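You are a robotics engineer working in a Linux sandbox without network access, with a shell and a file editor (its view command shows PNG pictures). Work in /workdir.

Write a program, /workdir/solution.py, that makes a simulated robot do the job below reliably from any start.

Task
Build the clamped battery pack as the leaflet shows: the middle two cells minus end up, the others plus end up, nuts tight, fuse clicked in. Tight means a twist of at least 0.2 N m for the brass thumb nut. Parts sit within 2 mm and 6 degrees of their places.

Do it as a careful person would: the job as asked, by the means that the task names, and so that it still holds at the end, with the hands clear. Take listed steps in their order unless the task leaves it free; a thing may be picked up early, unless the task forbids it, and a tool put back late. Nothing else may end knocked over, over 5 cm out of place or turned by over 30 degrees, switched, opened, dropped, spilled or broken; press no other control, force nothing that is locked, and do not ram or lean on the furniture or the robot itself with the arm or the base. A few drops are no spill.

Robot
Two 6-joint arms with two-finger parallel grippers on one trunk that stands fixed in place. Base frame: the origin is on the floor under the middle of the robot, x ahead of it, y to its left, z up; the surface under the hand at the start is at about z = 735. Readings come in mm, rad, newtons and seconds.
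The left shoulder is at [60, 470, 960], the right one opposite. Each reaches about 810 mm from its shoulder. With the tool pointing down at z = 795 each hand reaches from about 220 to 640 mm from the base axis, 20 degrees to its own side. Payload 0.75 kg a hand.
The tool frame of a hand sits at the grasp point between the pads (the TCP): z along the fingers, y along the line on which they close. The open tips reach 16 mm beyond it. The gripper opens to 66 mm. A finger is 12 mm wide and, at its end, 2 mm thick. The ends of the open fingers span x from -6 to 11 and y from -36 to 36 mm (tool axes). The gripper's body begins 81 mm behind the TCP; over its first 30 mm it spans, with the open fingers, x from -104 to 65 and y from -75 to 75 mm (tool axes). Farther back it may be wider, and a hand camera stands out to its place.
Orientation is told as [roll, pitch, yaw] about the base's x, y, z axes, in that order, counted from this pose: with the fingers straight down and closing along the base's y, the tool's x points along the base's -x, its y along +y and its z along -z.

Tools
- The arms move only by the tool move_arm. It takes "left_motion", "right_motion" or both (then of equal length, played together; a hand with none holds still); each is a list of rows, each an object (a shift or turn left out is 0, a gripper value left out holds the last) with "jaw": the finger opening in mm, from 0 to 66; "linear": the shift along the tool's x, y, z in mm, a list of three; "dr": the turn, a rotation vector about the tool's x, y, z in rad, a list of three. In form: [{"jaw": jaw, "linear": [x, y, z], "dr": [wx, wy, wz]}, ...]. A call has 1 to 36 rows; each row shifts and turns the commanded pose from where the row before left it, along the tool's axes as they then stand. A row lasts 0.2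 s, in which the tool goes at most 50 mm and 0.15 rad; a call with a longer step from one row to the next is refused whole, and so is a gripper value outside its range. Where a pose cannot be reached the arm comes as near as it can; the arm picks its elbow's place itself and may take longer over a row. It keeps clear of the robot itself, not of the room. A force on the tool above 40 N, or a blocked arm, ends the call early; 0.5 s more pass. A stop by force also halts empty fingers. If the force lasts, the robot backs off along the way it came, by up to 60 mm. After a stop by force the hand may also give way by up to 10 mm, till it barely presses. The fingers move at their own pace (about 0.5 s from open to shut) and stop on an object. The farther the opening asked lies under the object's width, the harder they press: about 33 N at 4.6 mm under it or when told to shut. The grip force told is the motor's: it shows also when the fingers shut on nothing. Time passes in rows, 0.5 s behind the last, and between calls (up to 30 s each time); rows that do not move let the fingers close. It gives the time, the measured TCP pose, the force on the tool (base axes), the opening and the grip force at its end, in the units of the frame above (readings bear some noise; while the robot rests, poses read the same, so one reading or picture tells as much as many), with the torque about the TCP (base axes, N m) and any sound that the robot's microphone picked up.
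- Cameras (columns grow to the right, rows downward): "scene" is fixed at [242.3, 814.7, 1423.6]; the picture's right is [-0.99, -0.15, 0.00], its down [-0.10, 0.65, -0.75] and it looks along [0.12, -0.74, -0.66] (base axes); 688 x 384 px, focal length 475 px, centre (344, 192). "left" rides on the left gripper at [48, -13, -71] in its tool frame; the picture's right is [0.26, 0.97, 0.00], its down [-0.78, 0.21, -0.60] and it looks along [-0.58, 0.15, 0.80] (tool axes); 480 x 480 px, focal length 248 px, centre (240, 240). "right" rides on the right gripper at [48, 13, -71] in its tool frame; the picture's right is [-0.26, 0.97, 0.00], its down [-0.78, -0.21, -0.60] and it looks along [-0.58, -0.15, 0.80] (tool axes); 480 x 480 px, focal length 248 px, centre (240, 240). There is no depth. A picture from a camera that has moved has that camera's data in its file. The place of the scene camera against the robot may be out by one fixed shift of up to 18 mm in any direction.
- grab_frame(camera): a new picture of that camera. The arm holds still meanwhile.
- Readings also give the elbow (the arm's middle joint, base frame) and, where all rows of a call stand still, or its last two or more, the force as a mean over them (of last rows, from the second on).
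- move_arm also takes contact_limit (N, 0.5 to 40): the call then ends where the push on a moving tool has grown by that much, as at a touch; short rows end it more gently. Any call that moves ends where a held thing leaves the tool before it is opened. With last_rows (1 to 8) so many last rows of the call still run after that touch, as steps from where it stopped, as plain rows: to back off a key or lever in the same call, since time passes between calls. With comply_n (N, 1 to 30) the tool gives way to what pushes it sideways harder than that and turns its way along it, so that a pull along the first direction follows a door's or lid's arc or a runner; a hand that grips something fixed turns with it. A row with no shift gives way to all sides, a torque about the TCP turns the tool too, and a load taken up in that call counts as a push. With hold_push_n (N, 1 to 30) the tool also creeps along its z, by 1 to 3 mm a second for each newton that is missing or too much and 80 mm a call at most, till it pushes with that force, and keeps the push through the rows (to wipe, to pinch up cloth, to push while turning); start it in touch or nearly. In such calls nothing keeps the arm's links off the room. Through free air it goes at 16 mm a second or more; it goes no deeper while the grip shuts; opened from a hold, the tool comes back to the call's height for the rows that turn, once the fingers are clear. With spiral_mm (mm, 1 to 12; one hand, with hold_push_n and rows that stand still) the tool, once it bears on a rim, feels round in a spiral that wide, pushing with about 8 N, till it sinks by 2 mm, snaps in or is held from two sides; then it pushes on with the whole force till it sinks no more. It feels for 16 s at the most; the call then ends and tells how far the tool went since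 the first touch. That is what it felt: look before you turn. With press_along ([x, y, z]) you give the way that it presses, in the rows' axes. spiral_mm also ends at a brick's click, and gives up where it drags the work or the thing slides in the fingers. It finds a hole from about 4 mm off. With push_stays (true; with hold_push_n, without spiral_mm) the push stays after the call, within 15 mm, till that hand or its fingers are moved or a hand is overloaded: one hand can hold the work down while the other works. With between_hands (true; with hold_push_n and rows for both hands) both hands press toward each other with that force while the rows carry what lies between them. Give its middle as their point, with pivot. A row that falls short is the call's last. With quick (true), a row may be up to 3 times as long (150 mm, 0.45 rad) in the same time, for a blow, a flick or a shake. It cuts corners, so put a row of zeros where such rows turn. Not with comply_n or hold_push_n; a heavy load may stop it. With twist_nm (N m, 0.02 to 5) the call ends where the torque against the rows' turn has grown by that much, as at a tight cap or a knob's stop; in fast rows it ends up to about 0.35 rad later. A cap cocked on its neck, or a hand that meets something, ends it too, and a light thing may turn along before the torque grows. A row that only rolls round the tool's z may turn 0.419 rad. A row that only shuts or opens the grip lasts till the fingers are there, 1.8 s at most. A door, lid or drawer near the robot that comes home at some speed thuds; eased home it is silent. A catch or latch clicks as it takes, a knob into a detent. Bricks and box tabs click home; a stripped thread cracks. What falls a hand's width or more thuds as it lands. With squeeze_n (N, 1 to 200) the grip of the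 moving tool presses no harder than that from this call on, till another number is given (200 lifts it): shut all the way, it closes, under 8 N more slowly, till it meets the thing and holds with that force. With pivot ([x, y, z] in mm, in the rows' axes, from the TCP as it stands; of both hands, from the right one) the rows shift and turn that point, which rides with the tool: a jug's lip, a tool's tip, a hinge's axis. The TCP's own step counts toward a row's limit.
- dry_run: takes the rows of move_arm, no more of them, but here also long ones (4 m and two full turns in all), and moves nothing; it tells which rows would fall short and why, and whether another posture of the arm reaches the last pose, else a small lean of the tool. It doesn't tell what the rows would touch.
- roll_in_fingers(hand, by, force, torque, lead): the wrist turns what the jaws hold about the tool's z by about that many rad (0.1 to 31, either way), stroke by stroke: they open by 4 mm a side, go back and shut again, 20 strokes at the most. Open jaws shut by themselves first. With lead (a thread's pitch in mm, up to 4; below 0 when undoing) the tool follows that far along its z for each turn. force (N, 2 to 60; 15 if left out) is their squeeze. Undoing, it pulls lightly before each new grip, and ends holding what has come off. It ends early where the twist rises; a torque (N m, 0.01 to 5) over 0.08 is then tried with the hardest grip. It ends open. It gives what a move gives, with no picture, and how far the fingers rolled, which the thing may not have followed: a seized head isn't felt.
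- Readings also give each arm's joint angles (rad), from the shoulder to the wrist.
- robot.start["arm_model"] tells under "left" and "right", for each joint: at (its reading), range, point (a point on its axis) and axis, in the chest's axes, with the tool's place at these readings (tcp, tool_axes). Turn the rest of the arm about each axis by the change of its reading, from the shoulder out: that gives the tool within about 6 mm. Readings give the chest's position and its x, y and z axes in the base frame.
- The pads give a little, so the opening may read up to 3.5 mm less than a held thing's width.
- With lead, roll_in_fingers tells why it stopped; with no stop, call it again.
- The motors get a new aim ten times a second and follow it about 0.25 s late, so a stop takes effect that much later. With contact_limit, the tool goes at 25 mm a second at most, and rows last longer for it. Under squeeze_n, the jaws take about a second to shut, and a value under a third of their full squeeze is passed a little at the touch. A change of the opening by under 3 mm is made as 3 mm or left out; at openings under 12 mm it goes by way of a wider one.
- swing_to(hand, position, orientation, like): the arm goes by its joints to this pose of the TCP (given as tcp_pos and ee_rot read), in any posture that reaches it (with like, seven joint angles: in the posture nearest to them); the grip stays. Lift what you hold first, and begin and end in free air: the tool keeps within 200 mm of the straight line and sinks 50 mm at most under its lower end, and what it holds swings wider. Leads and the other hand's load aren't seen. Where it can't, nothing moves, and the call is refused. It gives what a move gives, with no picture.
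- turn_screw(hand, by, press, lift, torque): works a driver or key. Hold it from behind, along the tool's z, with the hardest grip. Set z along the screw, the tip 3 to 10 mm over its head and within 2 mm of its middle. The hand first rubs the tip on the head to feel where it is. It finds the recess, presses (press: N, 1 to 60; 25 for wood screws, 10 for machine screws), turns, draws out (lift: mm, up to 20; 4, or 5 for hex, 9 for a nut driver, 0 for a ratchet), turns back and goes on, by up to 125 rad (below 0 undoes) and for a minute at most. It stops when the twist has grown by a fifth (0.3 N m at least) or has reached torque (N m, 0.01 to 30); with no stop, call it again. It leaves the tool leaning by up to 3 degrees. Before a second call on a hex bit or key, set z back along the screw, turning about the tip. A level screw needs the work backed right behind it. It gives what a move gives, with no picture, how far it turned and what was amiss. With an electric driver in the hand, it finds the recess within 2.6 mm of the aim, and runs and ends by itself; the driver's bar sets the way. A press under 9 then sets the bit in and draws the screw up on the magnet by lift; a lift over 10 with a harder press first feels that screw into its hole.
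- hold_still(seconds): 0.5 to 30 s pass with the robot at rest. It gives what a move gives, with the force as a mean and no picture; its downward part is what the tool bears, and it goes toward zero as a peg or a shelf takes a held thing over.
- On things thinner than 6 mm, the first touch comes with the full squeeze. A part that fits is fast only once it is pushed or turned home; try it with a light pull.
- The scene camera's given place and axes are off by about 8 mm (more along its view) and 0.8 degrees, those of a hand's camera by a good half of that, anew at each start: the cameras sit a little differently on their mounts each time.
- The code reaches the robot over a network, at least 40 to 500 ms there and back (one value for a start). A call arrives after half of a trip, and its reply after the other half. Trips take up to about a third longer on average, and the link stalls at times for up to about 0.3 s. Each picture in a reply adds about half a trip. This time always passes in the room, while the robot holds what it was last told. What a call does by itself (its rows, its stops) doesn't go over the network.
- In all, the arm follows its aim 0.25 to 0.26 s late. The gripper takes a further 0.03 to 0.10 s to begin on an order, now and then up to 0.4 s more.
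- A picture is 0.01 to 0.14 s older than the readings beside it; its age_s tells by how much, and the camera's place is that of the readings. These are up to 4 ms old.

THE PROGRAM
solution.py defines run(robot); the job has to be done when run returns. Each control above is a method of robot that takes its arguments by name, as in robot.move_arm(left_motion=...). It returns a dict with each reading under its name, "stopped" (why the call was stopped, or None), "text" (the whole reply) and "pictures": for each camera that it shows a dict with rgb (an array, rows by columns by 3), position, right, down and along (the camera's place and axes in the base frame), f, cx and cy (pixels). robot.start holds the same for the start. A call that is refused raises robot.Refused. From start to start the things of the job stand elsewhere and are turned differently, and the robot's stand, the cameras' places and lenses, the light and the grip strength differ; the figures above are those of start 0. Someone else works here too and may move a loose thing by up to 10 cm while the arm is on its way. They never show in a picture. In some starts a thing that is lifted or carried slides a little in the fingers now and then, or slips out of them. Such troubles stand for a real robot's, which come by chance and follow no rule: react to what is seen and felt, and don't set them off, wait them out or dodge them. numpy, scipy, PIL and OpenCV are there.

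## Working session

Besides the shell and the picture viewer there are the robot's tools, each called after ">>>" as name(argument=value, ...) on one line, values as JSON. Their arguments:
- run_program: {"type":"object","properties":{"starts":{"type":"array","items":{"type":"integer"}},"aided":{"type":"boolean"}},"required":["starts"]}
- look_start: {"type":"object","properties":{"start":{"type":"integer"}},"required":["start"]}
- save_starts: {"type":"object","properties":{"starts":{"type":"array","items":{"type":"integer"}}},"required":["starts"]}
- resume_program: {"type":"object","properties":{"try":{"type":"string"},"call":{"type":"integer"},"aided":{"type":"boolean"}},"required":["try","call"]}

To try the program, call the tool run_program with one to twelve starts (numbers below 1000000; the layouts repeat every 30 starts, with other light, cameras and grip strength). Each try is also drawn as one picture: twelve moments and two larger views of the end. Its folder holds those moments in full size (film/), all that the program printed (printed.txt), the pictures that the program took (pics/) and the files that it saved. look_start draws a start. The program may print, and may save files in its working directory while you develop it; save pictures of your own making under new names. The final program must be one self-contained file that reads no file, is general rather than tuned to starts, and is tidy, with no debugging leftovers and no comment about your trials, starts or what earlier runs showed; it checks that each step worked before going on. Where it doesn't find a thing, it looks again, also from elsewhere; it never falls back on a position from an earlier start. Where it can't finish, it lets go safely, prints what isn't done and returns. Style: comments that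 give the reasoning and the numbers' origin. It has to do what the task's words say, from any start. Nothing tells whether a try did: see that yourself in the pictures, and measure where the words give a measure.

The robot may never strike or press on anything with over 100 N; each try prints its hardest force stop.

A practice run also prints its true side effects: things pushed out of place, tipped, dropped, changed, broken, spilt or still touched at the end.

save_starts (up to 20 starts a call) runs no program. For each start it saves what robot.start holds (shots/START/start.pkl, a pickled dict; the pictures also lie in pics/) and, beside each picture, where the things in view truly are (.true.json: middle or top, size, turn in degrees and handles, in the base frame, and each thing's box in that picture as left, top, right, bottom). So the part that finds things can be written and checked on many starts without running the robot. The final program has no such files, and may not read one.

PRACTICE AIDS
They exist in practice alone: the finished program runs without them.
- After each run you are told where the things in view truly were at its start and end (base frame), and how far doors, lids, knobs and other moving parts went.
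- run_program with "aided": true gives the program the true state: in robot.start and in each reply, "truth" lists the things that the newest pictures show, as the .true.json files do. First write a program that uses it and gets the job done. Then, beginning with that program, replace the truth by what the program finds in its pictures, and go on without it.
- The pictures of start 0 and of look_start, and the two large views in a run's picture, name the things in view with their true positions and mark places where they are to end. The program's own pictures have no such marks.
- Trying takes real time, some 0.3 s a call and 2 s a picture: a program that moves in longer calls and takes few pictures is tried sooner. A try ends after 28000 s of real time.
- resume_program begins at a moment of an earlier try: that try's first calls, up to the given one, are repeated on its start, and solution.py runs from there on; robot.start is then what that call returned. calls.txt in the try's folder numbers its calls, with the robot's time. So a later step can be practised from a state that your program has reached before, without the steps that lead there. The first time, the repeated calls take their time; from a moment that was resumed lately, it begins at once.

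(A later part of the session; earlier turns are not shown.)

View /workdir/runs/003_start1/pics/000_scene.png

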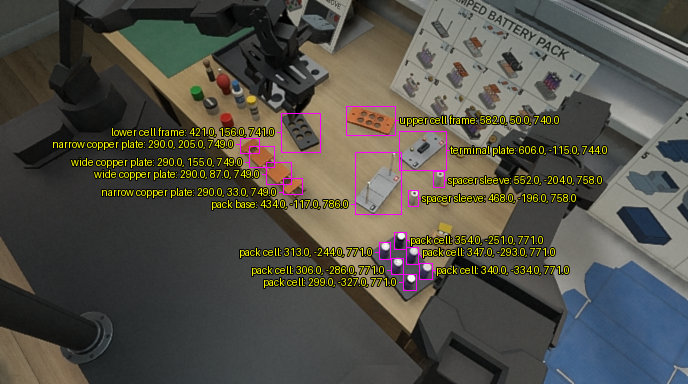

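```bash
cd /workdir; python3 -c "
from PIL import Image, ImageDraw
for k in range(5):
    M=Image.new('RGB',(688*2,384*3))
    for i in range(6):
        im=Image.open(f'shots/{k*6+i}/pics/000_scene.png').convert('RGB'); ImageDraw.Draw(im).text((5,5),str(k*6+i),fill=(255,255,0))
        M.paste(im,((i%2)*688,(i//2)*384))
    M.save(f'v/m{k}.png')
import json
for s in range(30):
    T={}
    print('start',s, json.load(open(f'shots/{s}/pics/000_scene.json'))['position'])
    t=json.load(open(f'shots/{s}/pics/000_scene.true.json'))['things']
    print('  ',' | '.join(f\"{x['name'].replace('pack ','').replace(' copper plate','').replace(' cell frame','').replace('spacer ','')} {x['centre'][0]:.0f},{x['centre'][1]:.0f},{x['centre'][2]:.0f} y{x['yaw']:.0f}\"+(f\" t{x['tilt']}\" if x['tilt'] else '') for x in t))
"
```

```text
start 0 [242.3, 814.7, 1423.6]
   base 447,146,786 y-80 | narrow 309,413,749 y-99 | wide 301,363,749 y-99 | wide 291,296,749 y-99 | narrow 283,243,749 y-99 | lower 411,349,741 y-101 | cell 296,-1,767 y-105 | cell 362,-98,771 y-83 | cell 325,-144,771 y-83 t180 | cell 357,-56,771 y-83 t180 | cell 320,-103,771 y-83 | cell 367,-139,771 y-83 | sleeve 464,-44,758 y15 | sleeve 595,41,758 y-118 | upper 534,332,740 y-77 | terminal plate 567,121,744 y172
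start 1 [20.2, -429.2, 1606.4]
   base 434,-117,786 y9 | narrow 290,205,749 y-90 | wide 290,155,749 y-90 | wide 290,87,749 y-90 | narrow 290,33,749 y-90 | lower 421,156,741 y75 | cell 313,-244,771 y-100 | cell 347,-293,771 y-100 | cell 299,-327,771 y-100 t180 | cell 354,-251,771 y-100 t180 | cell 306,-286,771 y-100 | cell 340,-334,771 y-100 | sleeve 552,-204,758 y13 | sleeve 468,-196,758 y-167 | upper 582,50,740 y-67 | terminal plate 606,-115,744 y-1
start 2 [38.1, 1014.1, 1596.6]
   base 535,-12,786 y-122 | narrow 468,331,749 y-94 | wide 464,281,749 y-94 | wide 459,213,749 y-94 | narrow 455,159,749 y-94 | lower 379,53,741 y-6 | cell 356,-67,771 y-101 | cell 390,-116,771 y-101 | cell 340,-150,771 y-101 t180 | cell 397,-75,771 y-101 t180 | cell 348,-109,771 y-101 | cell 382,-158,771 y-101 | sleeve 552,133,758 y100 | sleeve 632,104,758 y102 | upper 538,301,740 y-91 | terminal plate 661,225,744 y93
start 3 [201.0, -527.1, 1550.6]
   base 420,165,786 y103 | narrow 320,312,749 y-89 | wide 320,262,749 y-89 | wide 321,194,749 y-89 | narrow 322,140,749 y-89 | lower 424,-2,741 y-157 | cell 358,-170,771 y-71 | cell 412,-197,771 y-71 | cell 385,-250,771 y-71 t180 | cell 398,-157,771 y-71 t180 | cell 372,-210,771 y-71 | cell 425,-236,771 y-71 | sleeve 556,-228,758 y-34 | sleeve 398,-102,758 y-152 | upper 554,204,740 y-108 | terminal plate 582,-4,744 y-48
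start 4 [180.6, -617.7, 1416.5]
   base 424,-24,786 y-84 | narrow 319,285,749 y-82 | wide 326,236,749 y-82 | wide 336,169,749 y-82 | narrow 344,115,749 y-82 | lower 428,245,741 y-85 | cell 403,-152,771 y-108 | cell 431,-205,771 y-108 | cell 378,-232,771 y-108 t180 | cell 444,-165,771 y-108 t180 | cell 391,-192,771 y-108 | cell 418,-245,771 y-108 | sleeve 547,-192,758 y11 | sleeve 293,-194,758 y-130 | upper 556,190,740 y-91 | terminal plate 580,40,744 y-116
start 5 [137.9, 768.9, 1343.2]
   base 297,8,786 y103 | narrow 304,308,749 y-94 | wide 301,258,749 y-94 | wide 296,190,749 y-94 | narrow 293,136,749 y-94 | lower 486,13,741 y-83 | cell 347,-127,771 y-86 | cell 392,-165,771 y-86 | cell 353,-210,771 y-86 t180 | cell 389,-123,771 y-86 t180 | cell 350,-169,771 y-86 | cell 395,-207,771 y-86 | sleeve 647,-179,758 y177 | sleeve 420,-38,758 y-74 | upper 448,220,740 y-72 | terminal plate 600,54,744 y63
start 6 [323.7, 812.6, 1463.9]
   base 332,85,786 y20 | narrow 336,442,749 y-99 | wide 329,392,749 y-99 | wide 318,325,749 y-99 | narrow 310,272,749 y-99 | lower 501,167,741 y90 | cell 328,-15,771 y-95 | cell 366,-61,771 y-95 | cell 320,-99,771 y-95 t180 | cell 370,-19,771 y-95 t180 | cell 324,-57,771 y-95 | cell 362,-103,771 y-95 | sleeve 450,275,758 y145 | sleeve 619,297,758 y-125 | upper 419,374,740 y-89 | terminal plate 574,195,744 y-91
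start 7 [147.8, 870.5, 1447.6]
   base 331,158,786 y-177 | narrow 315,514,749 y-102 | wide 305,465,749 y-102 | wide 291,399,749 y-102 | narrow 280,346,749 y-102 | lower 409,381,741 y106 | cell 294,41,771 y-62 | cell 351,24,771 y-62 | cell 333,-33,771 y-62 t180 | cell 331,61,771 y-62 t180 | cell 314,4,771 y-62 | cell 370,-13,771 y-62 | sleeve 429,247,758 y100 | sleeve 527,139,758 y87 | upper 520,412,740 y-68 | terminal plate 519,236,744 y-141
start 8 [120.7, 729.8, 1428.2]
   base 335,66,786 y-166 | narrow 287,363,749 y-94 | wide 284,314,749 y-94 | wide 280,246,749 y-94 | narrow 276,192,749 y-94 | lower 372,223,741 y-97 | cell 298,-85,771 y-80 | cell 346,-119,771 y-80 | cell 312,-167,771 y-80 t180 | cell 339,-77,771 y-80 t180 | cell 305,-126,771 y-80 | cell 354,-160,771 y-80 | sleeve 620,-169,758 y-135 | sleeve 463,152,758 y-24 | upper 498,286,740 y-119 | terminal plate 507,49,744 y169
start 9 [268.9, 658.0, 1425.0]
   base 464,-21,786 y-93 | narrow 301,294,749 y-87 | wide 303,244,749 y-87 | wide 307,176,749 y-87 | narrow 310,122,749 y-87 | lower 419,174,741 y-94 | cell 297,-112,771 y-98 | cell 333,-160,771 y-98 | cell 285,-196,771 y-98 t180 | cell 339,-119,771 y-98 t180 | cell 291,-154,771 y-98 | cell 327,-202,771 y-98 | sleeve 507,-220,758 y-56 | sleeve 362,-9,758 y159 | upper 503,234,740 y-97 | terminal plate 581,69,744 y-15
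start 10 [177.7, -754.1, 1817.1]
   base 429,-85,786 y4 | narrow 373,288,749 y-110 | wide 357,241,749 y-110 | wide 334,177,749 y-110 | narrow 316,126,749 y-110 | lower 371,17,741 y159 | cell 353,-161,771 y-89 | cell 396,-202,771 y-89 | cell 355,-245,771 y-89 t180 | cell 395,-160,771 y-89 t180 | cell 354,-203,771 y-89 | cell 397,-244,771 y-89 | sleeve 607,-124,758 y35 | sleeve 537,-145,758 y-88 | upper 492,221,740 y-88 | terminal plate 598,256,744 y92
start 11 [231.7, 863.5, 1344.2]
   base 402,33,786 y-179 | narrow 309,361,749 y-90 | wide 309,311,749 y-90 | wide 308,243,749 y-90 | narrow 308,189,749 y-90 | lower 404,337,741 y85 | cell 285,-44,771 y-94 | cell 324,-89,771 y-94 | cell 280,-128,771 y-94 t180 | cell 327,-47,771 y-94 t180 | cell 282,-86,771 y-94 | cell 322,-131,771 y-94 | sleeve 530,222,758 y34 | sleeve 353,126,758 y-29 | upper 507,338,740 y-109 | terminal plate 555,101,744 y-22
start 12 [250.6, 129.2, 1802.0]
   base 279,22,786 y-88 | narrow 322,309,749 y-97 | wide 316,259,749 y-97 | wide 308,192,749 y-97 | narrow 301,138,749 y-97 | lower 428,199,741 y-80 | cell 430,-78,771 y-117 | cell 449,-135,771 y-117 | cell 393,-153,771 y-117 t180 | cell 468,-97,771 y-117 t180 | cell 412,-116,771 y-117 | cell 430,-172,771 y-117 | sleeve 448,-7,758 y10 | sleeve 337,-77,758 y-15 | upper 556,226,740 y-106 | terminal plate 494,66,744 y-2
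start 13 [-280.0, -468.0, 1712.3]
   base 278,-37,786 y96 | narrow 347,436,749 y-102 | wide 337,387,749 y-102 | wide 323,320,749 y-102 | narrow 312,267,749 y-102 | lower 323,134,741 y161 | cell 365,-10,771 y-80 | cell 414,-43,771 y-80 | cell 380,-92,771 y-80 t180 | cell 407,-2,771 y-80 t180 | cell 373,-51,771 y-80 | cell 422,-85,771 y-80 | sleeve 610,367,758 y153 | sleeve 430,125,758 y33 | upper 466,408,740 y-94 | terminal plate 524,184,744 y51
start 14 [207.3, -669.6, 1347.8]
   base 531,-2,786 y-103 | narrow 338,310,749 y-102 | wide 327,262,749 y-102 | wide 313,195,749 y-102 | narrow 301,142,749 y-102 | lower 617,260,741 y94 | cell 315,-128,771 y-93 | cell 355,-172,771 y-93 | cell 311,-212,771 y-93 t180 | cell 357,-130,771 y-93 t180 | cell 313,-170,771 y-93 | cell 353,-214,771 y-93 | sleeve 423,187,758 y30 | sleeve 592,-243,758 y-100 | upper 533,189,740 y-82 | terminal plate 383,13,744 y37
start 15 [163.5, 774.9, 1458.0]
   base 462,100,786 y-179 | narrow 294,395,749 y-83 | wide 300,346,749 y-83 | wide 308,278,749 y-83 | narrow 314,225,749 y-83 | lower 284,83,741 y90 | cell 360,-25,771 y-102 | cell 393,-75,771 y-102 | cell 343,-107,771 y-102 t180 | cell 401,-34,771 y-102 t180 | cell 351,-66,771 y-102 | cell 384,-116,771 y-102 | sleeve 282,-87,758 y-180 | sleeve 371,213,758 y161 | upper 465,305,740 y-127 | terminal plate 580,137,744 y-102
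start 16 [332.3, 726.9, 1448.6]
   base 402,87,786 y-162 | narrow 339,389,749 y-88 | wide 340,339,749 y-88 | wide 342,271,749 y-88 | narrow 344,217,749 y-88 | lower 429,259,741 y-87 | cell 338,-69,771 y-95 | cell 376,-115,771 y-95 | cell 330,-153,771 y-95 t180 | cell 379,-73,771 y-95 t180 | cell 334,-111,771 y-95 | cell 372,-156,771 y-95 | sleeve 297,-10,758 y126 | sleeve 485,-95,758 y84 | upper 545,297,740 y-104 | terminal plate 557,95,744 y-97
start 17 [-6.5, 779.3, 1354.4]
   base 445,100,786 y-90 | narrow 302,332,749 y-94 | wide 299,282,749 y-94 | wide 293,214,749 y-94 | narrow 289,160,749 y-94 | lower 412,343,741 y-98 | cell 327,30,771 y-101 | cell 360,-19,771 y-101 | cell 311,-53,771 y-101 t180 | cell 368,22,771 y-101 t180 | cell 319,-12,771 y-101 | cell 352,-61,771 y-101 | sleeve 314,105,758 y-3 | sleeve 368,180,758 y156 | upper 536,290,740 y-64 | terminal plate 554,136,744 y100
start 18 [396.0, -569.8, 1445.8]
   base 331,78,786 y-16 | narrow 283,391,749 y-76 | wide 295,342,749 y-76 | wide 311,276,749 y-76 | narrow 324,224,749 y-76 | lower 588,251,741 y94 | cell 319,-62,771 y-94 | cell 358,-107,771 y-94 | cell 313,-146,771 y-94 t180 | cell 361,-65,771 y-94 t180 | cell 316,-104,771 y-94 | cell 355,-149,771 y-94 | sleeve 263,0,758 y101 | sleeve 360,155,758 y32 | upper 476,280,740 y-119 | terminal plate 497,101,744 y146
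start 19 [-40.7, -349.9, 1566.2]
   base 481,-109,786 y86 | narrow 331,284,749 y-87 | wide 333,234,749 y-87 | wide 336,166,749 y-87 | narrow 339,112,749 y-87 | lower 356,-8,741 y49 | cell 326,-163,771 y-97 | cell 363,-209,771 y-97 | cell 316,-246,771 y-97 t180 | cell 368,-168,771 y-97 t180 | cell 321,-204,771 y-97 | cell 358,-251,771 y-97 | sleeve 551,186,758 y-53 | sleeve 420,-100,758 y21 | upper 449,255,740 y-126 | terminal plate 599,51,744 y-3
start 20 [121.3, 648.8, 1522.5]
   base 381,89,786 y153 | narrow 374,371,749 y-104 | wide 362,323,749 y-104 | wide 346,256,749 y-104 | narrow 333,204,749 y-104 | lower 476,285,741 y-82 | cell 335,-57,771 y-74 | cell 387,-86,771 y-74 | cell 358,-137,771 y-74 t180 | cell 376,-45,771 y-74 t180 | cell 347,-97,771 y-74 | cell 399,-126,771 y-74 | sleeve 543,4,758 y124 | sleeve 500,-101,758 y-101 | upper 606,278,740 y-84 | terminal plate 580,105,744 y-89
start 21 [225.6, -623.0, 1440.0]
   base 508,1,786 y8 | narrow 283,277,749 y-84 | wide 288,227,749 y-84 | wide 295,160,749 y-84 | narrow 301,106,749 y-84 | lower 410,142,741 y-78 | cell 337,-74,771 y-110 | cell 363,-127,771 y-110 | cell 309,-153,771 y-110 t180 | cell 377,-88,771 y-110 t180 | cell 323,-113,771 y-110 | cell 348,-167,771 y-110 | sleeve 542,-139,758 y96 | sleeve 486,-96,758 y143 | upper 504,209,740 y-97 | terminal plate 604,218,744 y-90
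start 22 [-188.1, -454.5, 1420.0]
   base 372,19,786 y-41 | narrow 310,319,749 y-97 | wide 304,270,749 y-97 | wide 296,202,749 y-97 | narrow 290,149,749 y-97 | lower 403,170,741 y-108 | cell 319,-123,771 y-60 | cell 376,-139,771 y-60 | cell 360,-196,771 y-60 t180 | cell 355,-102,771 y-60 t180 | cell 340,-159,771 y-60 | cell 397,-175,771 y-60 | sleeve 262,-184,758 y142 | sleeve 274,17,758 y11 | upper 560,225,740 y-116 | terminal plate 523,-31,744 y-6
start 23 [135.0, -705.2, 1770.7]
   base 529,87,786 y163 | narrow 305,404,749 y-81 | wide 313,354,749 y-81 | wide 323,287,749 y-81 | narrow 332,234,749 y-81 | lower 336,122,741 y-147 | cell 314,-41,771 y-73 | cell 366,-69,771 y-73 | cell 338,-121,771 y-73 t180 | cell 354,-29,771 y-73 t180 | cell 326,-81,771 y-73 | cell 379,-109,771 y-73 | sleeve 440,-28,758 y-3 | sleeve 541,-57,758 y157 | upper 475,290,740 y-82 | terminal plate 598,229,744 y99
start 24 [123.9, 768.2, 1411.9]
   base 459,80,786 y-79 | narrow 313,296,749 y-78 | wide 324,247,749 y-78 | wide 338,180,749 y-78 | narrow 349,128,749 y-78 | lower 430,327,741 y-86 | cell 349,-61,771 y-98 | cell 385,-108,771 y-98 | cell 337,-144,771 y-98 t180 | cell 391,-67,771 y-98 t180 | cell 343,-102,771 y-98 | cell 379,-150,771 y-98 | sleeve 279,-21,758 y-69 | sleeve 371,8,758 y-68 | upper 642,226,740 y-111 | terminal plate 630,84,744 y-145
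start 25 [231.8, 803.6, 1366.6]
   base 396,45,786 y179 | narrow 325,327,749 y-100 | wide 316,277,749 y-100 | wide 304,210,749 y-100 | narrow 294,157,749 y-100 | lower 411,322,741 y-98 | cell 377,-53,771 y-99 | cell 411,-101,771 y-99 | cell 363,-136,771 y-99 t180 | cell 418,-60,771 y-99 t180 | cell 370,-94,771 y-99 | cell 405,-143,771 y-99 | sleeve 498,-165,758 y145 | sleeve 309,-53,758 y128 | upper 604,235,740 y-91 | terminal plate 515,127,744 y89
start 26 [195.6, -825.8, 1704.3]
   base 372,0,786 y142 | narrow 372,301,749 y-98 | wide 365,251,749 y-98 | wide 355,184,749 y-98 | narrow 347,130,749 y-98 | lower 615,175,741 y-72 | cell 322,-100,771 y-91 | cell 363,-143,771 y-91 | cell 321,-184,771 y-91 t180 | cell 364,-101,771 y-91 t180 | cell 321,-142,771 y-91 | cell 363,-185,771 y-91 | sleeve 599,-97,758 y-2 | sleeve 263,-22,758 y170 | upper 516,193,740 y-80 | terminal plate 587,21,744 y-85
start 27 [148.6, 708.1, 1352.9]
   base 438,42,786 y53 | narrow 302,312,749 y-80 | wide 310,263,749 y-80 | wide 322,196,749 y-80 | narrow 331,143,749 y-80 | lower 294,-30,741 y111 | cell 330,-170,771 y-89 | cell 373,-212,771 y-89 | cell 332,-254,771 y-89 t180 | cell 372,-170,771 y-89 t180 | cell 331,-212,771 y-89 | cell 374,-254,771 y-89 | sleeve 383,-98,758 y-153 | sleeve 541,-197,758 y126 | upper 538,241,740 y-95 | terminal plate 581,-9,744 y-16
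start 28 [202.6, 759.2, 1468.9]
   base 592,338,786 y-86 | narrow 321,408,749 y-76 | wide 334,360,749 y-76 | wide 350,294,749 y-76 | narrow 364,241,749 y-76 | lower 363,44,741 y-138 | cell 281,-72,771 y-93 | cell 321,-116,771 y-93 | cell 277,-156,771 y-93 t180 | cell 323,-74,771 y-93 t180 | cell 279,-114,771 y-93 | cell 319,-158,771 y-93 | sleeve 407,144,758 y-157 | sleeve 578,-39,758 y-158 | upper 460,294,740 y-110 | terminal plate 564,73,744 y30
start 29 [80.8, 705.8, 1393.6]
   base 380,91,786 y-180 | narrow 316,353,749 y-96 | wide 310,303,749 y-96 | wide 303,235,749 y-96 | narrow 297,182,749 y-96 | lower 412,290,741 y62 | cell 319,-85,771 y-78 | cell 369,-117,771 y-78 | cell 337,-167,771 y-78 t180 | cell 360,-76,771 y-78 t180 | cell 328,-126,771 y-78 | cell 378,-158,771 y-78 | sleeve 492,79,758 y-1 | sleeve 477,17,758 y69 | upper 580,194,740 y-69 | terminal plate 587,48,744 y-31
```

View /workdir/v/m0.png

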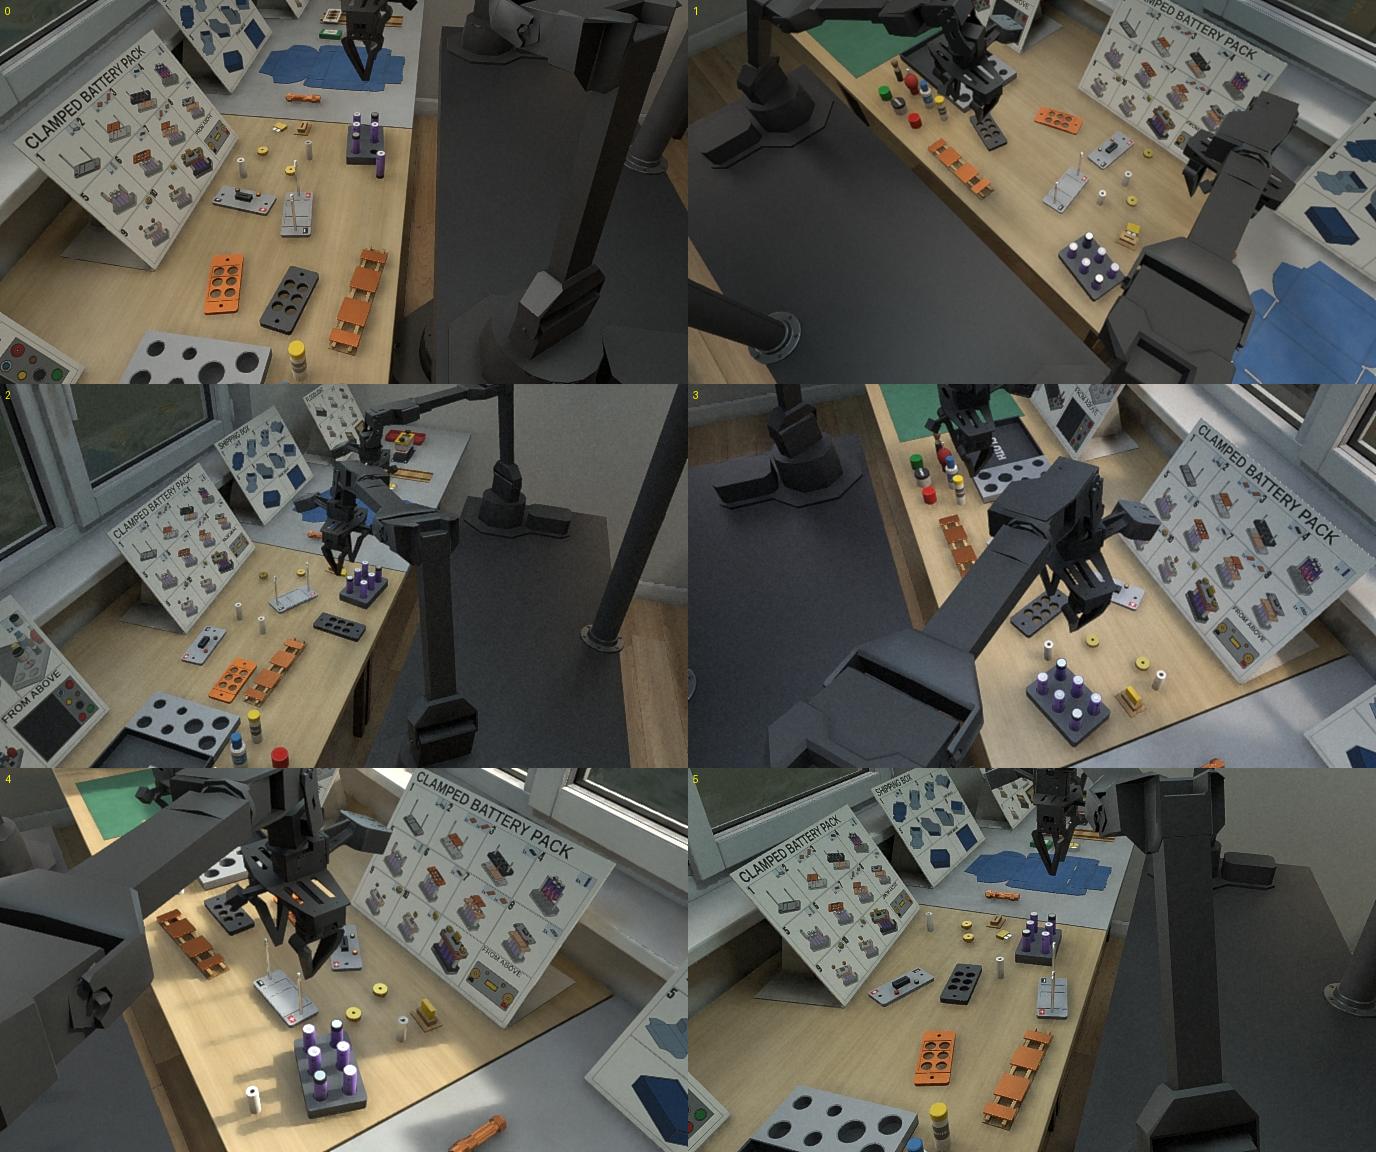

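View /workdir/v/m2.png

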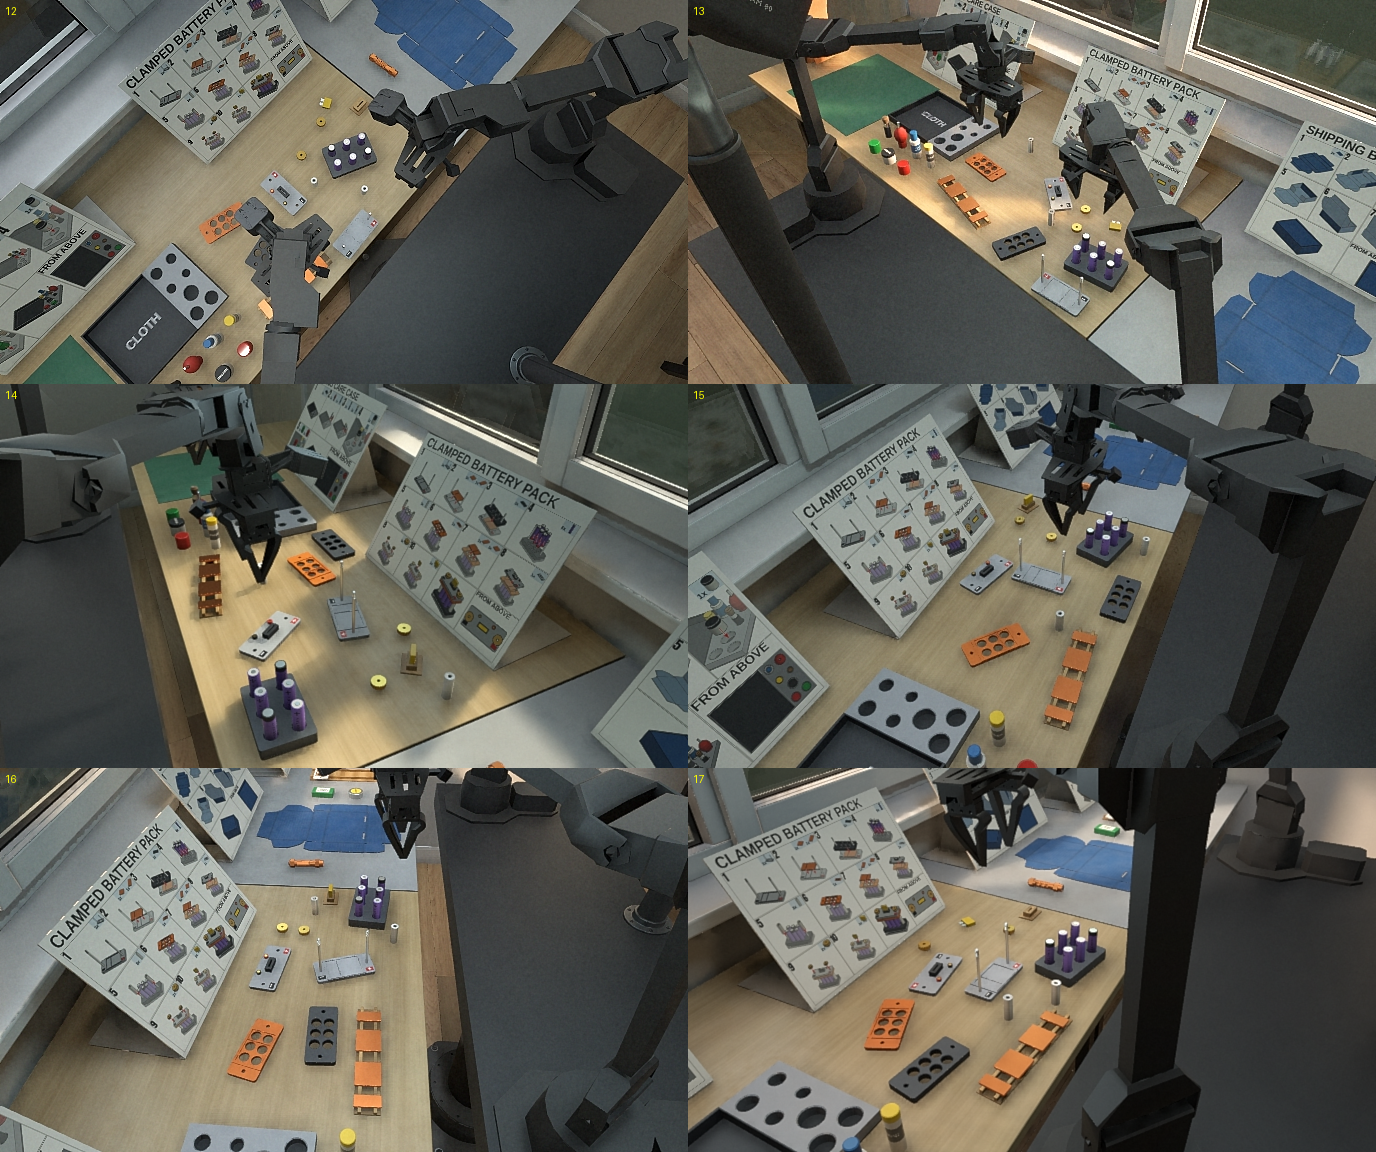

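View /workdir/v/m4.png

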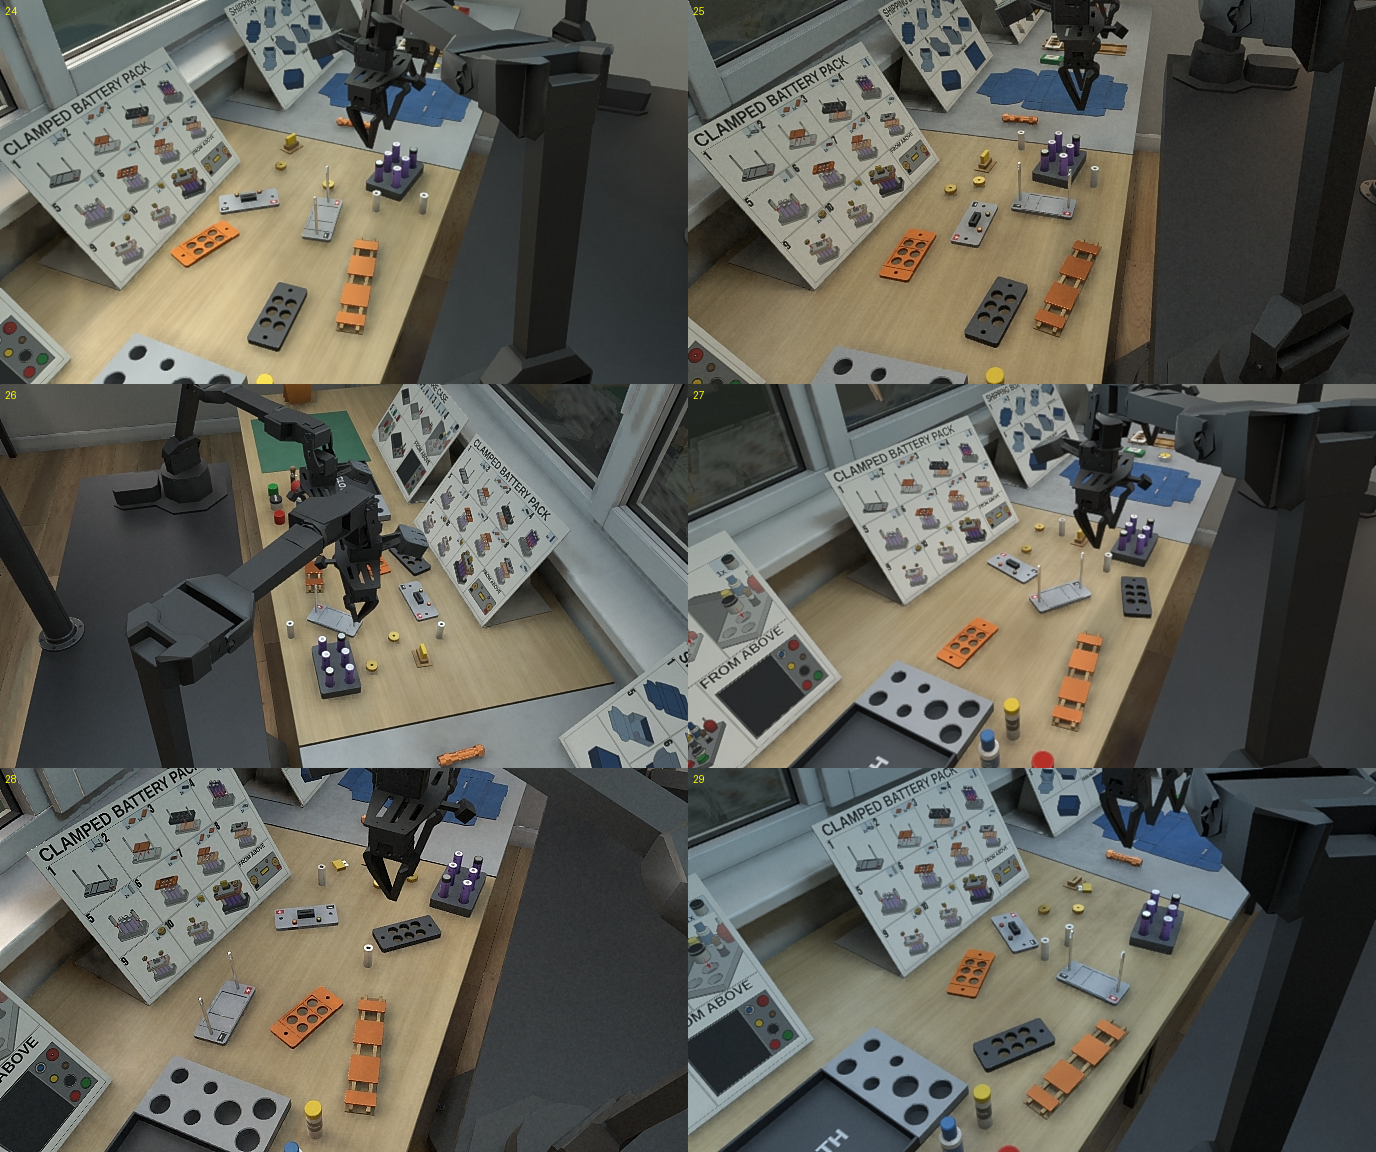

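```bash
cd /workdir; cat > solution.py <<'EOF'
import numpy as np, time, pickle
from scipy.spatial.transform import Rotation as Rot
R0=np.diag([-1.,1,-1])
def rpy2R(r): return Rot.from_euler('xyz',r).as_matrix()@R0
def R2rpy(R): return Rot.from_matrix(R@R0).as_euler('xyz')
class Arm:
    def __init__(s,robot,side):
        s.r=robot;s.side=side;s.last=robot.start
        s.p=np.array(robot.start[side+'_tcp_pos']);s.R=rpy2R(robot.start[side+'_ee_rot'])
    def rows(s,p,R,v=30,w=0.12):
        d=p-s.p; rv=Rot.from_matrix(s.R.T@R).as_rotvec()
        n=int(max(1,np.ceil(np.linalg.norm(d)/v),np.ceil(np.linalg.norm(rv)/w)))
        rows=[];Rc=s.R
        for i in range(n):
            rows.append({'linear':list(Rc.T@d/n),'dr':list(rv/n)})
            Rc=Rc@Rot.from_rotvec(rv/n).as_matrix()
        return rows
    def go(s,p,R,**k):
        p=np.array(p,float)
        rows=s.rows(p,R)
        t=time.time()
        o=s.r.move_arm(**{s.side+'_motion':rows},**k)
        s.p=p;s.R=R;s.last=o
        print(s.side,'cmd',p.round(1),R2rpy(R).round(3),'got',o[s.side+'_tcp_pos'],o[s.side+'_ee_rot'],'F',o[s.side+'_ft_force'],'t',o['t'],o['stopped'],list(o.get('pictures',{})),round(time.time()-t,1))
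        return o
def run(robot):
    L=Arm(robot,'left');Rr=Arm(robot,'right')
    o=Rr.go([330,-300,1050],rpy2R([0,0,0]))
    print(o['text']); print(o.keys())
    for y in (250,170,90):
      for z in (960,880):
        o=L.go([590,y,z],rpy2R([0,-0.5,0]))
        t=time.time()
        g=robot.grab_frame(camera='left'); print(time.time()-t)
    print(g['text'],g.keys())
    L.go([450,150,950],rpy2R([0,0,0]))
    g=robot.grab_frame(camera='left')
    for i in range(6):
        L.go(L.p+[1,0,0],L.R)
    for i in range(6):
        L.go(L.p+[-1,0,0],L.R)
    for i in range(6):
        L.go(L.p+[0,1,0],L.R)
    for i in range(6):
        L.go(L.p+[0,-1,0],L.R)
    for i in range(6):
        L.go(L.p+[0,0,1],L.R)
    for i in range(6):
        L.go(L.p+[0,0,-1],L.R)
    print(robot.dry_run(left_motion=[{'linear':[-400,0,0]}])['text'])
    print([m for m in dir(robot)])
EOF
```

```text
(no output)
```

>>> run_program(starts=[0], aided=true)

```text
start 0: the program ran to its end; ended at 60 s after 52 calls; force stops 0; side effects: none; picture: runs/004_start0/film.png
truly, at the start (base frame, mm): pack base middle [447.0, 146.0, 786.0], turned -80.0 degrees; narrow copper plate middle [309.0, 413.0, 749.0], turned -99.0 degrees; wide copper plate middle [301.0, 363.0, 749.0], turned -99.0 degrees; wide copper plate middle [291.0, 296.0, 749.0], turned -99.0 degrees; narrow copper plate middle [283.0, 243.0, 749.0], turned -99.0 degrees; lower cell frame middle [411.0, 349.0, 741.0], turned -101.0 degrees; pack cell middle [296.0, -1.0, 767.0], turned -105.0 degrees; pack cell middle [362.0, -98.0, 771.0], turned -83.0 degrees; pack cell middle [325.0, -144.0, 771.0], turned -83.0 degrees; pack cell middle [357.0, -56.0, 771.0], turned -83.0 degrees; pack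 cell middle [320.0, -103.0, 771.0], turned -83.0 degrees; pack cell middle [367.0, -139.0, 771.0], turned -83.0 degrees; spacer sleeve middle [464.0, -44.0, 758.0], turned 15.0 degrees; spacer sleeve middle [595.0, 41.0, 758.0], turned -118.0 degrees; upper cell frame middle [534.0, 332.0, 740.0], turned -77.0 degrees; terminal plate middle [567.0, 121.0, 744.0], turned 172.0 degrees
truly, at the end (base frame, mm): pack base middle [447.0, 146.0, 786.0], turned -80.0 degrees; narrow copper plate middle [309.0, 413.0, 749.0], turned -99.0 degrees; wide copper plate middle [301.0, 363.0, 749.0], turned -99.0 degrees; wide copper plate middle [291.0, 296.0, 749.0], turned -99.0 degrees; narrow copper plate middle [283.0, 243.0, 749.0], turned -99.0 degrees; lower cell frame middle [411.0, 349.0, 741.0], turned -101.0 degrees; pack cell middle [296.0, -1.0, 767.0], turned -105.0 degrees; pack cell middle [362.0, -98.0, 771.0], turned -83.0 degrees; pack cell middle [325.0, -144.0, 771.0], turned -83.0 degrees; pack cell middle [357.0, -56.0, 771.0], turned -83.0 degrees; pack cell middle [320.0, -103.0, 771.0], turned -83.0 degrees; pack cell middle [367.0, -139.0, 771.0], turned -83.0 degrees; spacer sleeve middle [464.0, -44.0, 758.0], turned 15.0 degrees; spacer sleeve middle [595.0, 41.0, 758.0], turned -118.0 degrees; upper cell frame middle [534.0, 332.0, 740.0], turned -77.0 degrees; terminal plate middle [567.0, 121.0, 744.0], turned 172.0 degrees
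.6, -4.1] t 42.7 None [] 0.4
left cmd [450. 152. 950.] [0. 0. 0.] got [449.6, 155.0, 939.4] [0.012, 0.021, -0.002] F [-1.0, 1.2, -2.5] t 43.8 None [] 0.4
left cmd [450. 151. 950.] [0. 0. 0.] got [450.4, 153.6, 941.6] [0.009, 0.016, -0.002] F [-3.7, 4.5, -3.6] t 44.8 None [] 0.3
left cmd [450. 150. 950.] [0. 0. 0.] got [450.5, 152.4, 943.1] [0.007, 0.014, -0.002] F [-3.8, 3.6, -3.3] t 46.0 None [] 0.4
left cmd [450. 150. 951.] [0. 0. 0.] got [450.1, 151.9, 943.4] [0.007, 0.014, -0.002] F [-3.7, 3.5, -3.0] t 47.0 None [] 0.6
left cmd [450. 150. 952.] [0. 0. 0.] got [450.1, 151.9, 943.7] [0.007, 0.014, -0.002] F [-3.7, 3.1, -3.0] t 48.1 None [] 0.4
left cmd [450. 150. 953.] [0. 0. 0.] got [450.0, 151.8, 944.6] [0.007, 0.014, -0.002] F [-4.3, 4.4, -3.3] t 49.2 None [] 0.3
left cmd [450. 150. 954.] [0. 0. 0.] got [449.4, 151.2, 945.2] [0.007, 0.014, -0.002] F [-1.3, 1.4, -3.0] t 50.3 None [] 0.4
left cmd [450. 150. 955.] [0. 0. 0.] got [448.9, 151.3, 946.3] [0.009, 0.016, -0.002] F [-2.5, 3.9, -3.7] t 51.4 None [] 0.4
left cmd [450. 150. 956.] [0. 0. 0.] got [449.4, 150.8, 948.6] [0.007, 0.014, -0.002] F [-3.0, 3.2, -4.5] t 52.7 None [] 0.6
left cmd [450. 150. 955.] [0. 0. 0.] got [449.4, 150.7, 948.8] [0.007, 0.014, -0.002] F [1.1, -1.7, -0.4] t 53.8 None [] 0.3
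left cmd [450. 150. 954.] [0. 0. 0.] got [449.4, 150.7, 948.9] [0.007, 0.012, -0.002] F [2.4, -2.7, 0.5] t 54.9 None [] 0.4
left cmd [450. 150. 953.] [0. 0. 0.] got [449.6, 150.5, 948.9] [0.005, 0.012, -0.002] F [4.4, -3.5, 1.1] t 56.1 None [] 0.4
left cmd [450. 150. 952.] [0. 0. 0.] got [450.4, 150.0, 948.6] [0.002, 0.009, -0.001] F [5.1, -3.5, 3.1] t 57.1 None [] 0.3
left cmd [450. 150. 951.] [0. 0. 0.] got [450.3, 150.0, 948.4] [0.003, 0.009, -0.001] F [4.7, -4.1, 1.9] t 58.3 None [] 0.6
left cmd [450. 150. 950.] [0. 0. 0.] got [449.5, 150.2, 945.9] [0.003, 0.01, -0.003] F [6.5, -4.3, 3.0] t 59.4 None [] 0.4
left hand would fall short: row 1 (row 1: the arm is stretched; short by 314.0 mm and 0.0 rad; no clear posture reaches the last pose from here)
['Refused', '__class__', '__delattr__', '__dict__', '__dir__', '__doc__', '__eq__', '__firstlineno__', '__format__', '__ge__', '__getattr__', '__getattribute__', '__getstate__', '__gt__', '__hash__', '__init__', '__init_subclass__', '__le__', '__lt__', '__module__', '__ne__', '__new__', '__reduce__', '__reduce_ex__', '__repr__', '__setattr__', '__sizeof__', '__static_attributes__', '__str__', '__subclasshook__', '__weakref__', '_answer', '_n', 'start']
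```

```bash
cd /workdir; ls -R runs/004_start0 | head -60; cat runs/004_start0/printed.txt | cut -c1-220; head -20 runs/004_start0/calls.txt | cut -c1-200
```

```text
runs/004_start0:
calls.txt
film
film.png
pics
printed.txt
solution.py

runs/004_start0/film:
00_0s.png
01_5s.png
02_12s.png
03_19s.png
04_24s.png
05_29s.png
06_35s.png
07_40s.png
08_46s.png
09_51s.png
10_57s.png
11_60s.png

runs/004_start0/pics:
000_left.json
000_left.png
000_right.json
000_right.png
000_scene.json
000_scene.png
004_left.json
004_left.png
006_left.json
006_left.png
008_left.json
008_left.png
011_left.json
011_left.png
013_left.json
013_left.png
015_left.json
015_left.png
018_left.json
018_left.png
right cmd [ 330. -300. 1050.] [0. 0. 0.] got [332.4, -299.7, 1041.0] [-0.002, 0.012, 0.0] F [7.3, 4.4, 2.1] t 2.1 None [] 0.7
t: 2.1
left_tcp_pos: [310.6, 170.6, 1092.5]
left_ee_rot: [0.007, 0.007, 0.0]
left_ft_force: [0.2, -1.9, 0.0]
left_wrist_torque: [0.06, 0.03, 0.01]
left_gripper_width: 66.0
left_grasp_force: 0.0
left_joint angles: [0.873, 0.12, 0.0, 1.311, 0.002, 1.721, 0.873]
left_elbow: [121.1, 397.0, 1250.9]
right_tcp_pos: [332.4, -299.7, 1041.0]
right_ee_rot: [-0.002, 0.012, 0.0]
right_ft_force: [7.3, 4.4, 2.1]
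right_wrist_torque: [-0.15, 0.2, -0.01]
right_gripper_width: 66.0
right_grasp_force: 0.1
right_joint angles: [0.557, -0.115, 0.0, 1.766, 0.005, 1.503, 0.555]
right_elbow: [80.9, -457.0, 1264.9]
right joints allow a turn about the tool's z of: [2.443, -3.491]
chest position: [0.0, 0.3, 959.9]
chest axes: [[1.0, 0.0, 0.0], [0.0, 1.0, 0.0], [0.0, 0.0, 1.0]]
dict_keys(['stopped', 'text', 't', 'left_tcp_pos', 'left_ee_rot', 'left_ft_force', 'left_wrist_torque', 'left_gripper_width', 'left_grasp_force', 'left_joint angles', 'left_elbow', 'right_tcp_pos', 'right_ee_rot', 'right
left cmd [590. 250. 960.] [ 0.  -0.5  0. ] got [589.7, 248.0, 960.2] [-0.005, -0.484, 0.007] F [-8.0, 4.7, -0.5] t 5.2 None [] 1.0
1.01637601852417
left cmd [590. 250. 880.] [ 0.  -0.5  0. ] got [592.0, 247.8, 886.6] [-0.011, -0.499, 0.011] F [2.3, -0.8, 3.2] t 7.3 None [] 0.5
0.4681894779205322
left cmd [590. 170. 960.] [ 0.  -0.5  0. ] got [589.8, 172.9, 960.1] [-0.003, -0.496, 0.003] F [-10.4, 6.8, -2.2] t 9.5 None [] 0.6
0.5093557834625244
left cmd [590. 170. 880.] [ 0.  -0.5  0. ] got [588.9, 169.5, 885.8] [-0.009, -0.497, 0.011] F [1.6, -1.5, 2.6] t 11.6 None [] 0.5
0.5943214893341064
left cmd [590.  90. 960.] [ 0.  -0.5  0. ] got [592.1, 92.1, 959.7] [-0.003, -0.499, 0.007] F [-9.3, 8.3, -1.7] t 14.0 None [] 0.6
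0.5002093315124512
left cmd [590.  90. 880.] [ 0.  -0.5  0. ] got [589.9, 93.0, 866.4] [0.016, -0.473, -0.004] F [11.2, -9.8, -1.0] t 16.2 None [] 0.6
0.48126792907714844
taken dict_keys(['stopped', 'text', 'taken', 'truth', 'pictures'])
left cmd [450. 150. 950.] [0. 0. 0.] got [450.1, 147.9, 939.3] [0.01, 0.009, 0.002] F [8.4, -7.2, 0.7] t 18.8 None [] 0.7
left cmd [451. 150. 950.] [0. 0. 0.] got [449.3, 149.8, 939.6] [0.012, 0.019, -0.002] F [2.7, -2.3, -2.6] t 20.6 None [] 0.4
left cmd [452. 150. 950.] [0. 0. 0.] got [449.7, 150.2, 940.0] [0.012, 0.019, -0.002] F [0.3, -0.7, -2.9] t 21.7 None [] 0.3
left cmd [453. 150. 950.] [0. 0. 0.] got [450.9, 150.5, 941.3] [0.01, 0.015, -0.002] F [-4.5, 2.7, -4.6] t 22.8 None [] 0.3
left cmd [454. 150. 950.] [0. 0. 0.] got [452.2, 150.5, 943.8] [0.007, 0.014, -0.002] F [-4.9, 2.9, -4.0] t 23.9 None [] 0.3
left cmd [455. 150. 950.] [0. 0. 0.] got [453.6, 150.3, 945.6] [0.003, 0.009, -0.002] F [-5.1, 4.7, -3.1] t 25.0 None [] 0.5
left cmd [456. 150. 950.] [0. 0. 0.] got [454.4, 149.9, 946.9] [0.002, 0.007, -0.002] F [-5.6, 5.0, -2.5] t 26.2 None [] 0.4
left cmd [455. 150. 950.] [0. 0. 0.] got [454.6, 149.8, 947.2] [0.002, 0.007, -0.002] F [-6.0, 4.7, -2.1] t 27.3 None [] 0.4
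left cmd [454. 150. 950.] [0. 0. 0.] got [454.6, 149.8, 947.2] [0.002, 0.005, -0.002] F [1.9, -2.0, 1.2] t 28.4 None [] 0.3
left cmd [453. 150. 950.] [0. 0. 0.] got [454.1, 150.2, 946.5] [0.004, 0.009, -0.002] F [7.0, -5.0, 1.8] t 29.4 None [] 0.3
left cmd [452. 150. 950.] [0. 0. 0.] got [453.1, 150.9, 944.3] [0.007, 0.012, -0.001] F [7.7, -4.8, 1.4] t 30.5 None [] 0.5
left cmd [451. 150. 950.] [0. 0. 0.] got [451.9, 150.8, 943.0] [0.009, 0.014, -0.002] F [7.9, -5.7, 1.7] t 31.6 None [] 0.3
left cmd [450. 150. 950.] [0. 0. 0.] got [450.6, 151.1, 940.9] [0.01, 0.017, -0.002] F [8.7, -7.1, 2.0] t 32.7 None [] 0.3
left cmd [450. 151. 950.] [0. 0. 0.] got [450.0, 151.3, 940.2] [0.011, 0.019, -0.002] F [8.8, -7.9, 0.9] t 33.8 None [] 0.3
left cmd [450. 152. 950.] [0. 0. 0.] got [449.9, 151.5, 939.9] [0.013, 0.019, -0.002] F [8.2, -7.0, 1.9] t 34.9 None [] 0.3
left cmd [450. 153. 950.] [0. 0. 0.] got [449.8, 152.6, 938.7] [0.013, 0.021, -0.002] F [9.4, -7.9, 1.2] t 36.0 None [] 0.5
left cmd [450. 154. 950.] [0. 0. 0.] got [450.0, 153.1, 938.7] [0.013, 0.021, -0.002] F [10.0, -7.8, 0.6] t 37.1 None [] 0.4
left cmd [450. 155. 950.] [0. 0. 0.] got [449.8, 154.6, 937.4] [0.016, 0.024, -0.002] F [10.2, -8.1, 0.9] t 38.3 None [] 0.4
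left cmd [450. 156. 950.] [0. 0. 0.] got [449.8, 155.6, 938.2] [0.016, 0.023, -0.002] F [9.9, -7.8, 1.0] t 39.4 None [] 0.4
left cmd [450. 155. 950.] [0. 0. 0.] got [449.4, 156.1, 938.0] [0.016, 0.024, -0.002] F [9.5, -8.4, 0.6] t 40.5 None [] 0.4
left cmd [450. 154. 950.] [0. 0. 0.] got [449.4, 156.1, 938.2] [0.016, 0.024, -0.002] F [5.8, -4.1, -0.7] t 41.5 None [] 0.5
left cmd [450. 153. 950.] [0. 0. 0.] got [449.7, 155.6, 939.0] [0.014, 0.023, -0.002] F [-1.4, 2.6, -4.1] t 42.7 None [] 0.4
left cmd [450. 152. 950.] [0. 0. 0.] got [449.6, 155.0, 939.4] [0.012, 0.021, -0.002] F [-1.0, 1.2, -2.5] t 43.8 None [] 0.4
left cmd [450. 151. 950.] [0. 0. 0.] got [450.4, 153.6, 941.6] [0.009, 0.016, -0.002] F [-3.7, 4.5, -3.6] t 44.8 None [] 0.3
left cmd [450. 150. 950.] [0. 0. 0.] got [450.5, 152.4, 943.1] [0.007, 0.014, -0.002] F [-3.8, 3.6, -3.3] t 46.0 None [] 0.4
left cmd [450. 150. 951.] [0. 0. 0.] got [450.1, 151.9, 943.4] [0.007, 0.014, -0.002] F [-3.7, 3.5, -3.0] t 47.0 None [] 0.6
left cmd [450. 150. 952.] [0. 0. 0.] got [450.1, 151.9, 943.7] [0.007, 0.014, -0.002] F [-3.7, 3.1, -3.0] t 48.1 None [] 0.4
left cmd [450. 150. 953.] [0. 0. 0.] got [450.0, 151.8, 944.6] [0.007, 0.014, -0.002] F [-4.3, 4.4, -3.3] t 49.2 None [] 0.3
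left cmd [450. 150. 954.] [0. 0. 0.] got [449.4, 151.2, 945.2] [0.007, 0.014, -0.002] F [-1.3, 1.4, -3.0] t 50.3 None [] 0.4
left cmd [450. 150. 955.] [0. 0. 0.] got [448.9, 151.3, 946.3] [0.009, 0.016, -0.002] F [-2.5, 3.9, -3.7] t 51.4 None [] 0.4
left cmd [450. 150. 956.] [0. 0. 0.] got [449.4, 150.8, 948.6] [0.007, 0.014, -0.002] F [-3.0, 3.2, -4.5] t 52.7 None [] 0.6
left cmd [450. 150. 955.] [0. 0. 0.] got [449.4, 150.7, 948.8] [0.007, 0.014, -0.002] F [1.1, -1.7, -0.4] t 53.8 None [] 0.3
left cmd [450. 150. 954.] [0. 0. 0.] got [449.4, 150.7, 948.9] [0.007, 0.012, -0.002] F [2.4, -2.7, 0.5] t 54.9 None [] 0.4
left cmd [450. 150. 953.] [0. 0. 0.] got [449.6, 150.5, 948.9] [0.005, 0.012, -0.002] F [4.4, -3.5, 1.1] t 56.1 None [] 0.4
left cmd [450. 150. 952.] [0. 0. 0.] got [450.4, 150.0, 948.6] [0.002, 0.009, -0.001] F [5.1, -3.5, 3.1] t 57.1 None [] 0.3
left cmd [450. 150. 951.] [0. 0. 0.] got [450.3, 150.0, 948.4] [0.003, 0.009, -0.001] F [4.7, -4.1, 1.9] t 58.3 None [] 0.6
left cmd [450. 150. 950.] [0. 0. 0.] got [449.5, 150.2, 945.9] [0.003, 0.01, -0.003] F [6.5, -4.3, 3.0] t 59.4 None [] 0.4
left hand would fall short: row 1 (row 1: the arm is stretched; short by 314.0 mm and 0.0 rad; no clear posture reaches the last pose from here)
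['Refused', '__class__', '__delattr__', '__dict__', '__dir__', '__doc__', '__eq__', '__firstlineno__', '__format__', '__ge__', '__getattr__', '__getattribute__', '__getstate__', '__gt__', '__hash__', '__init__', '__init_
1 2.1 s move_arm
2 5.2 s move_arm
3 5.6 s grab_frame
4 7.3 s move_arm
5 7.6 s grab_frame
6 9.5 s move_arm
7 9.9 s grab_frame
8 11.6 s move_arm
9 12.1 s grab_frame
10 14.0 s move_arm
11 14.4 s grab_frame
12 16.2 s move_arm
13 16.5 s grab_frame
14 18.8 s move_arm
15 19.2 s grab_frame
16 20.6 s move_arm
17 21.7 s move_arm
18 22.8 s move_arm
19 23.9 s move_arm
20 25.0 s move_arm
```

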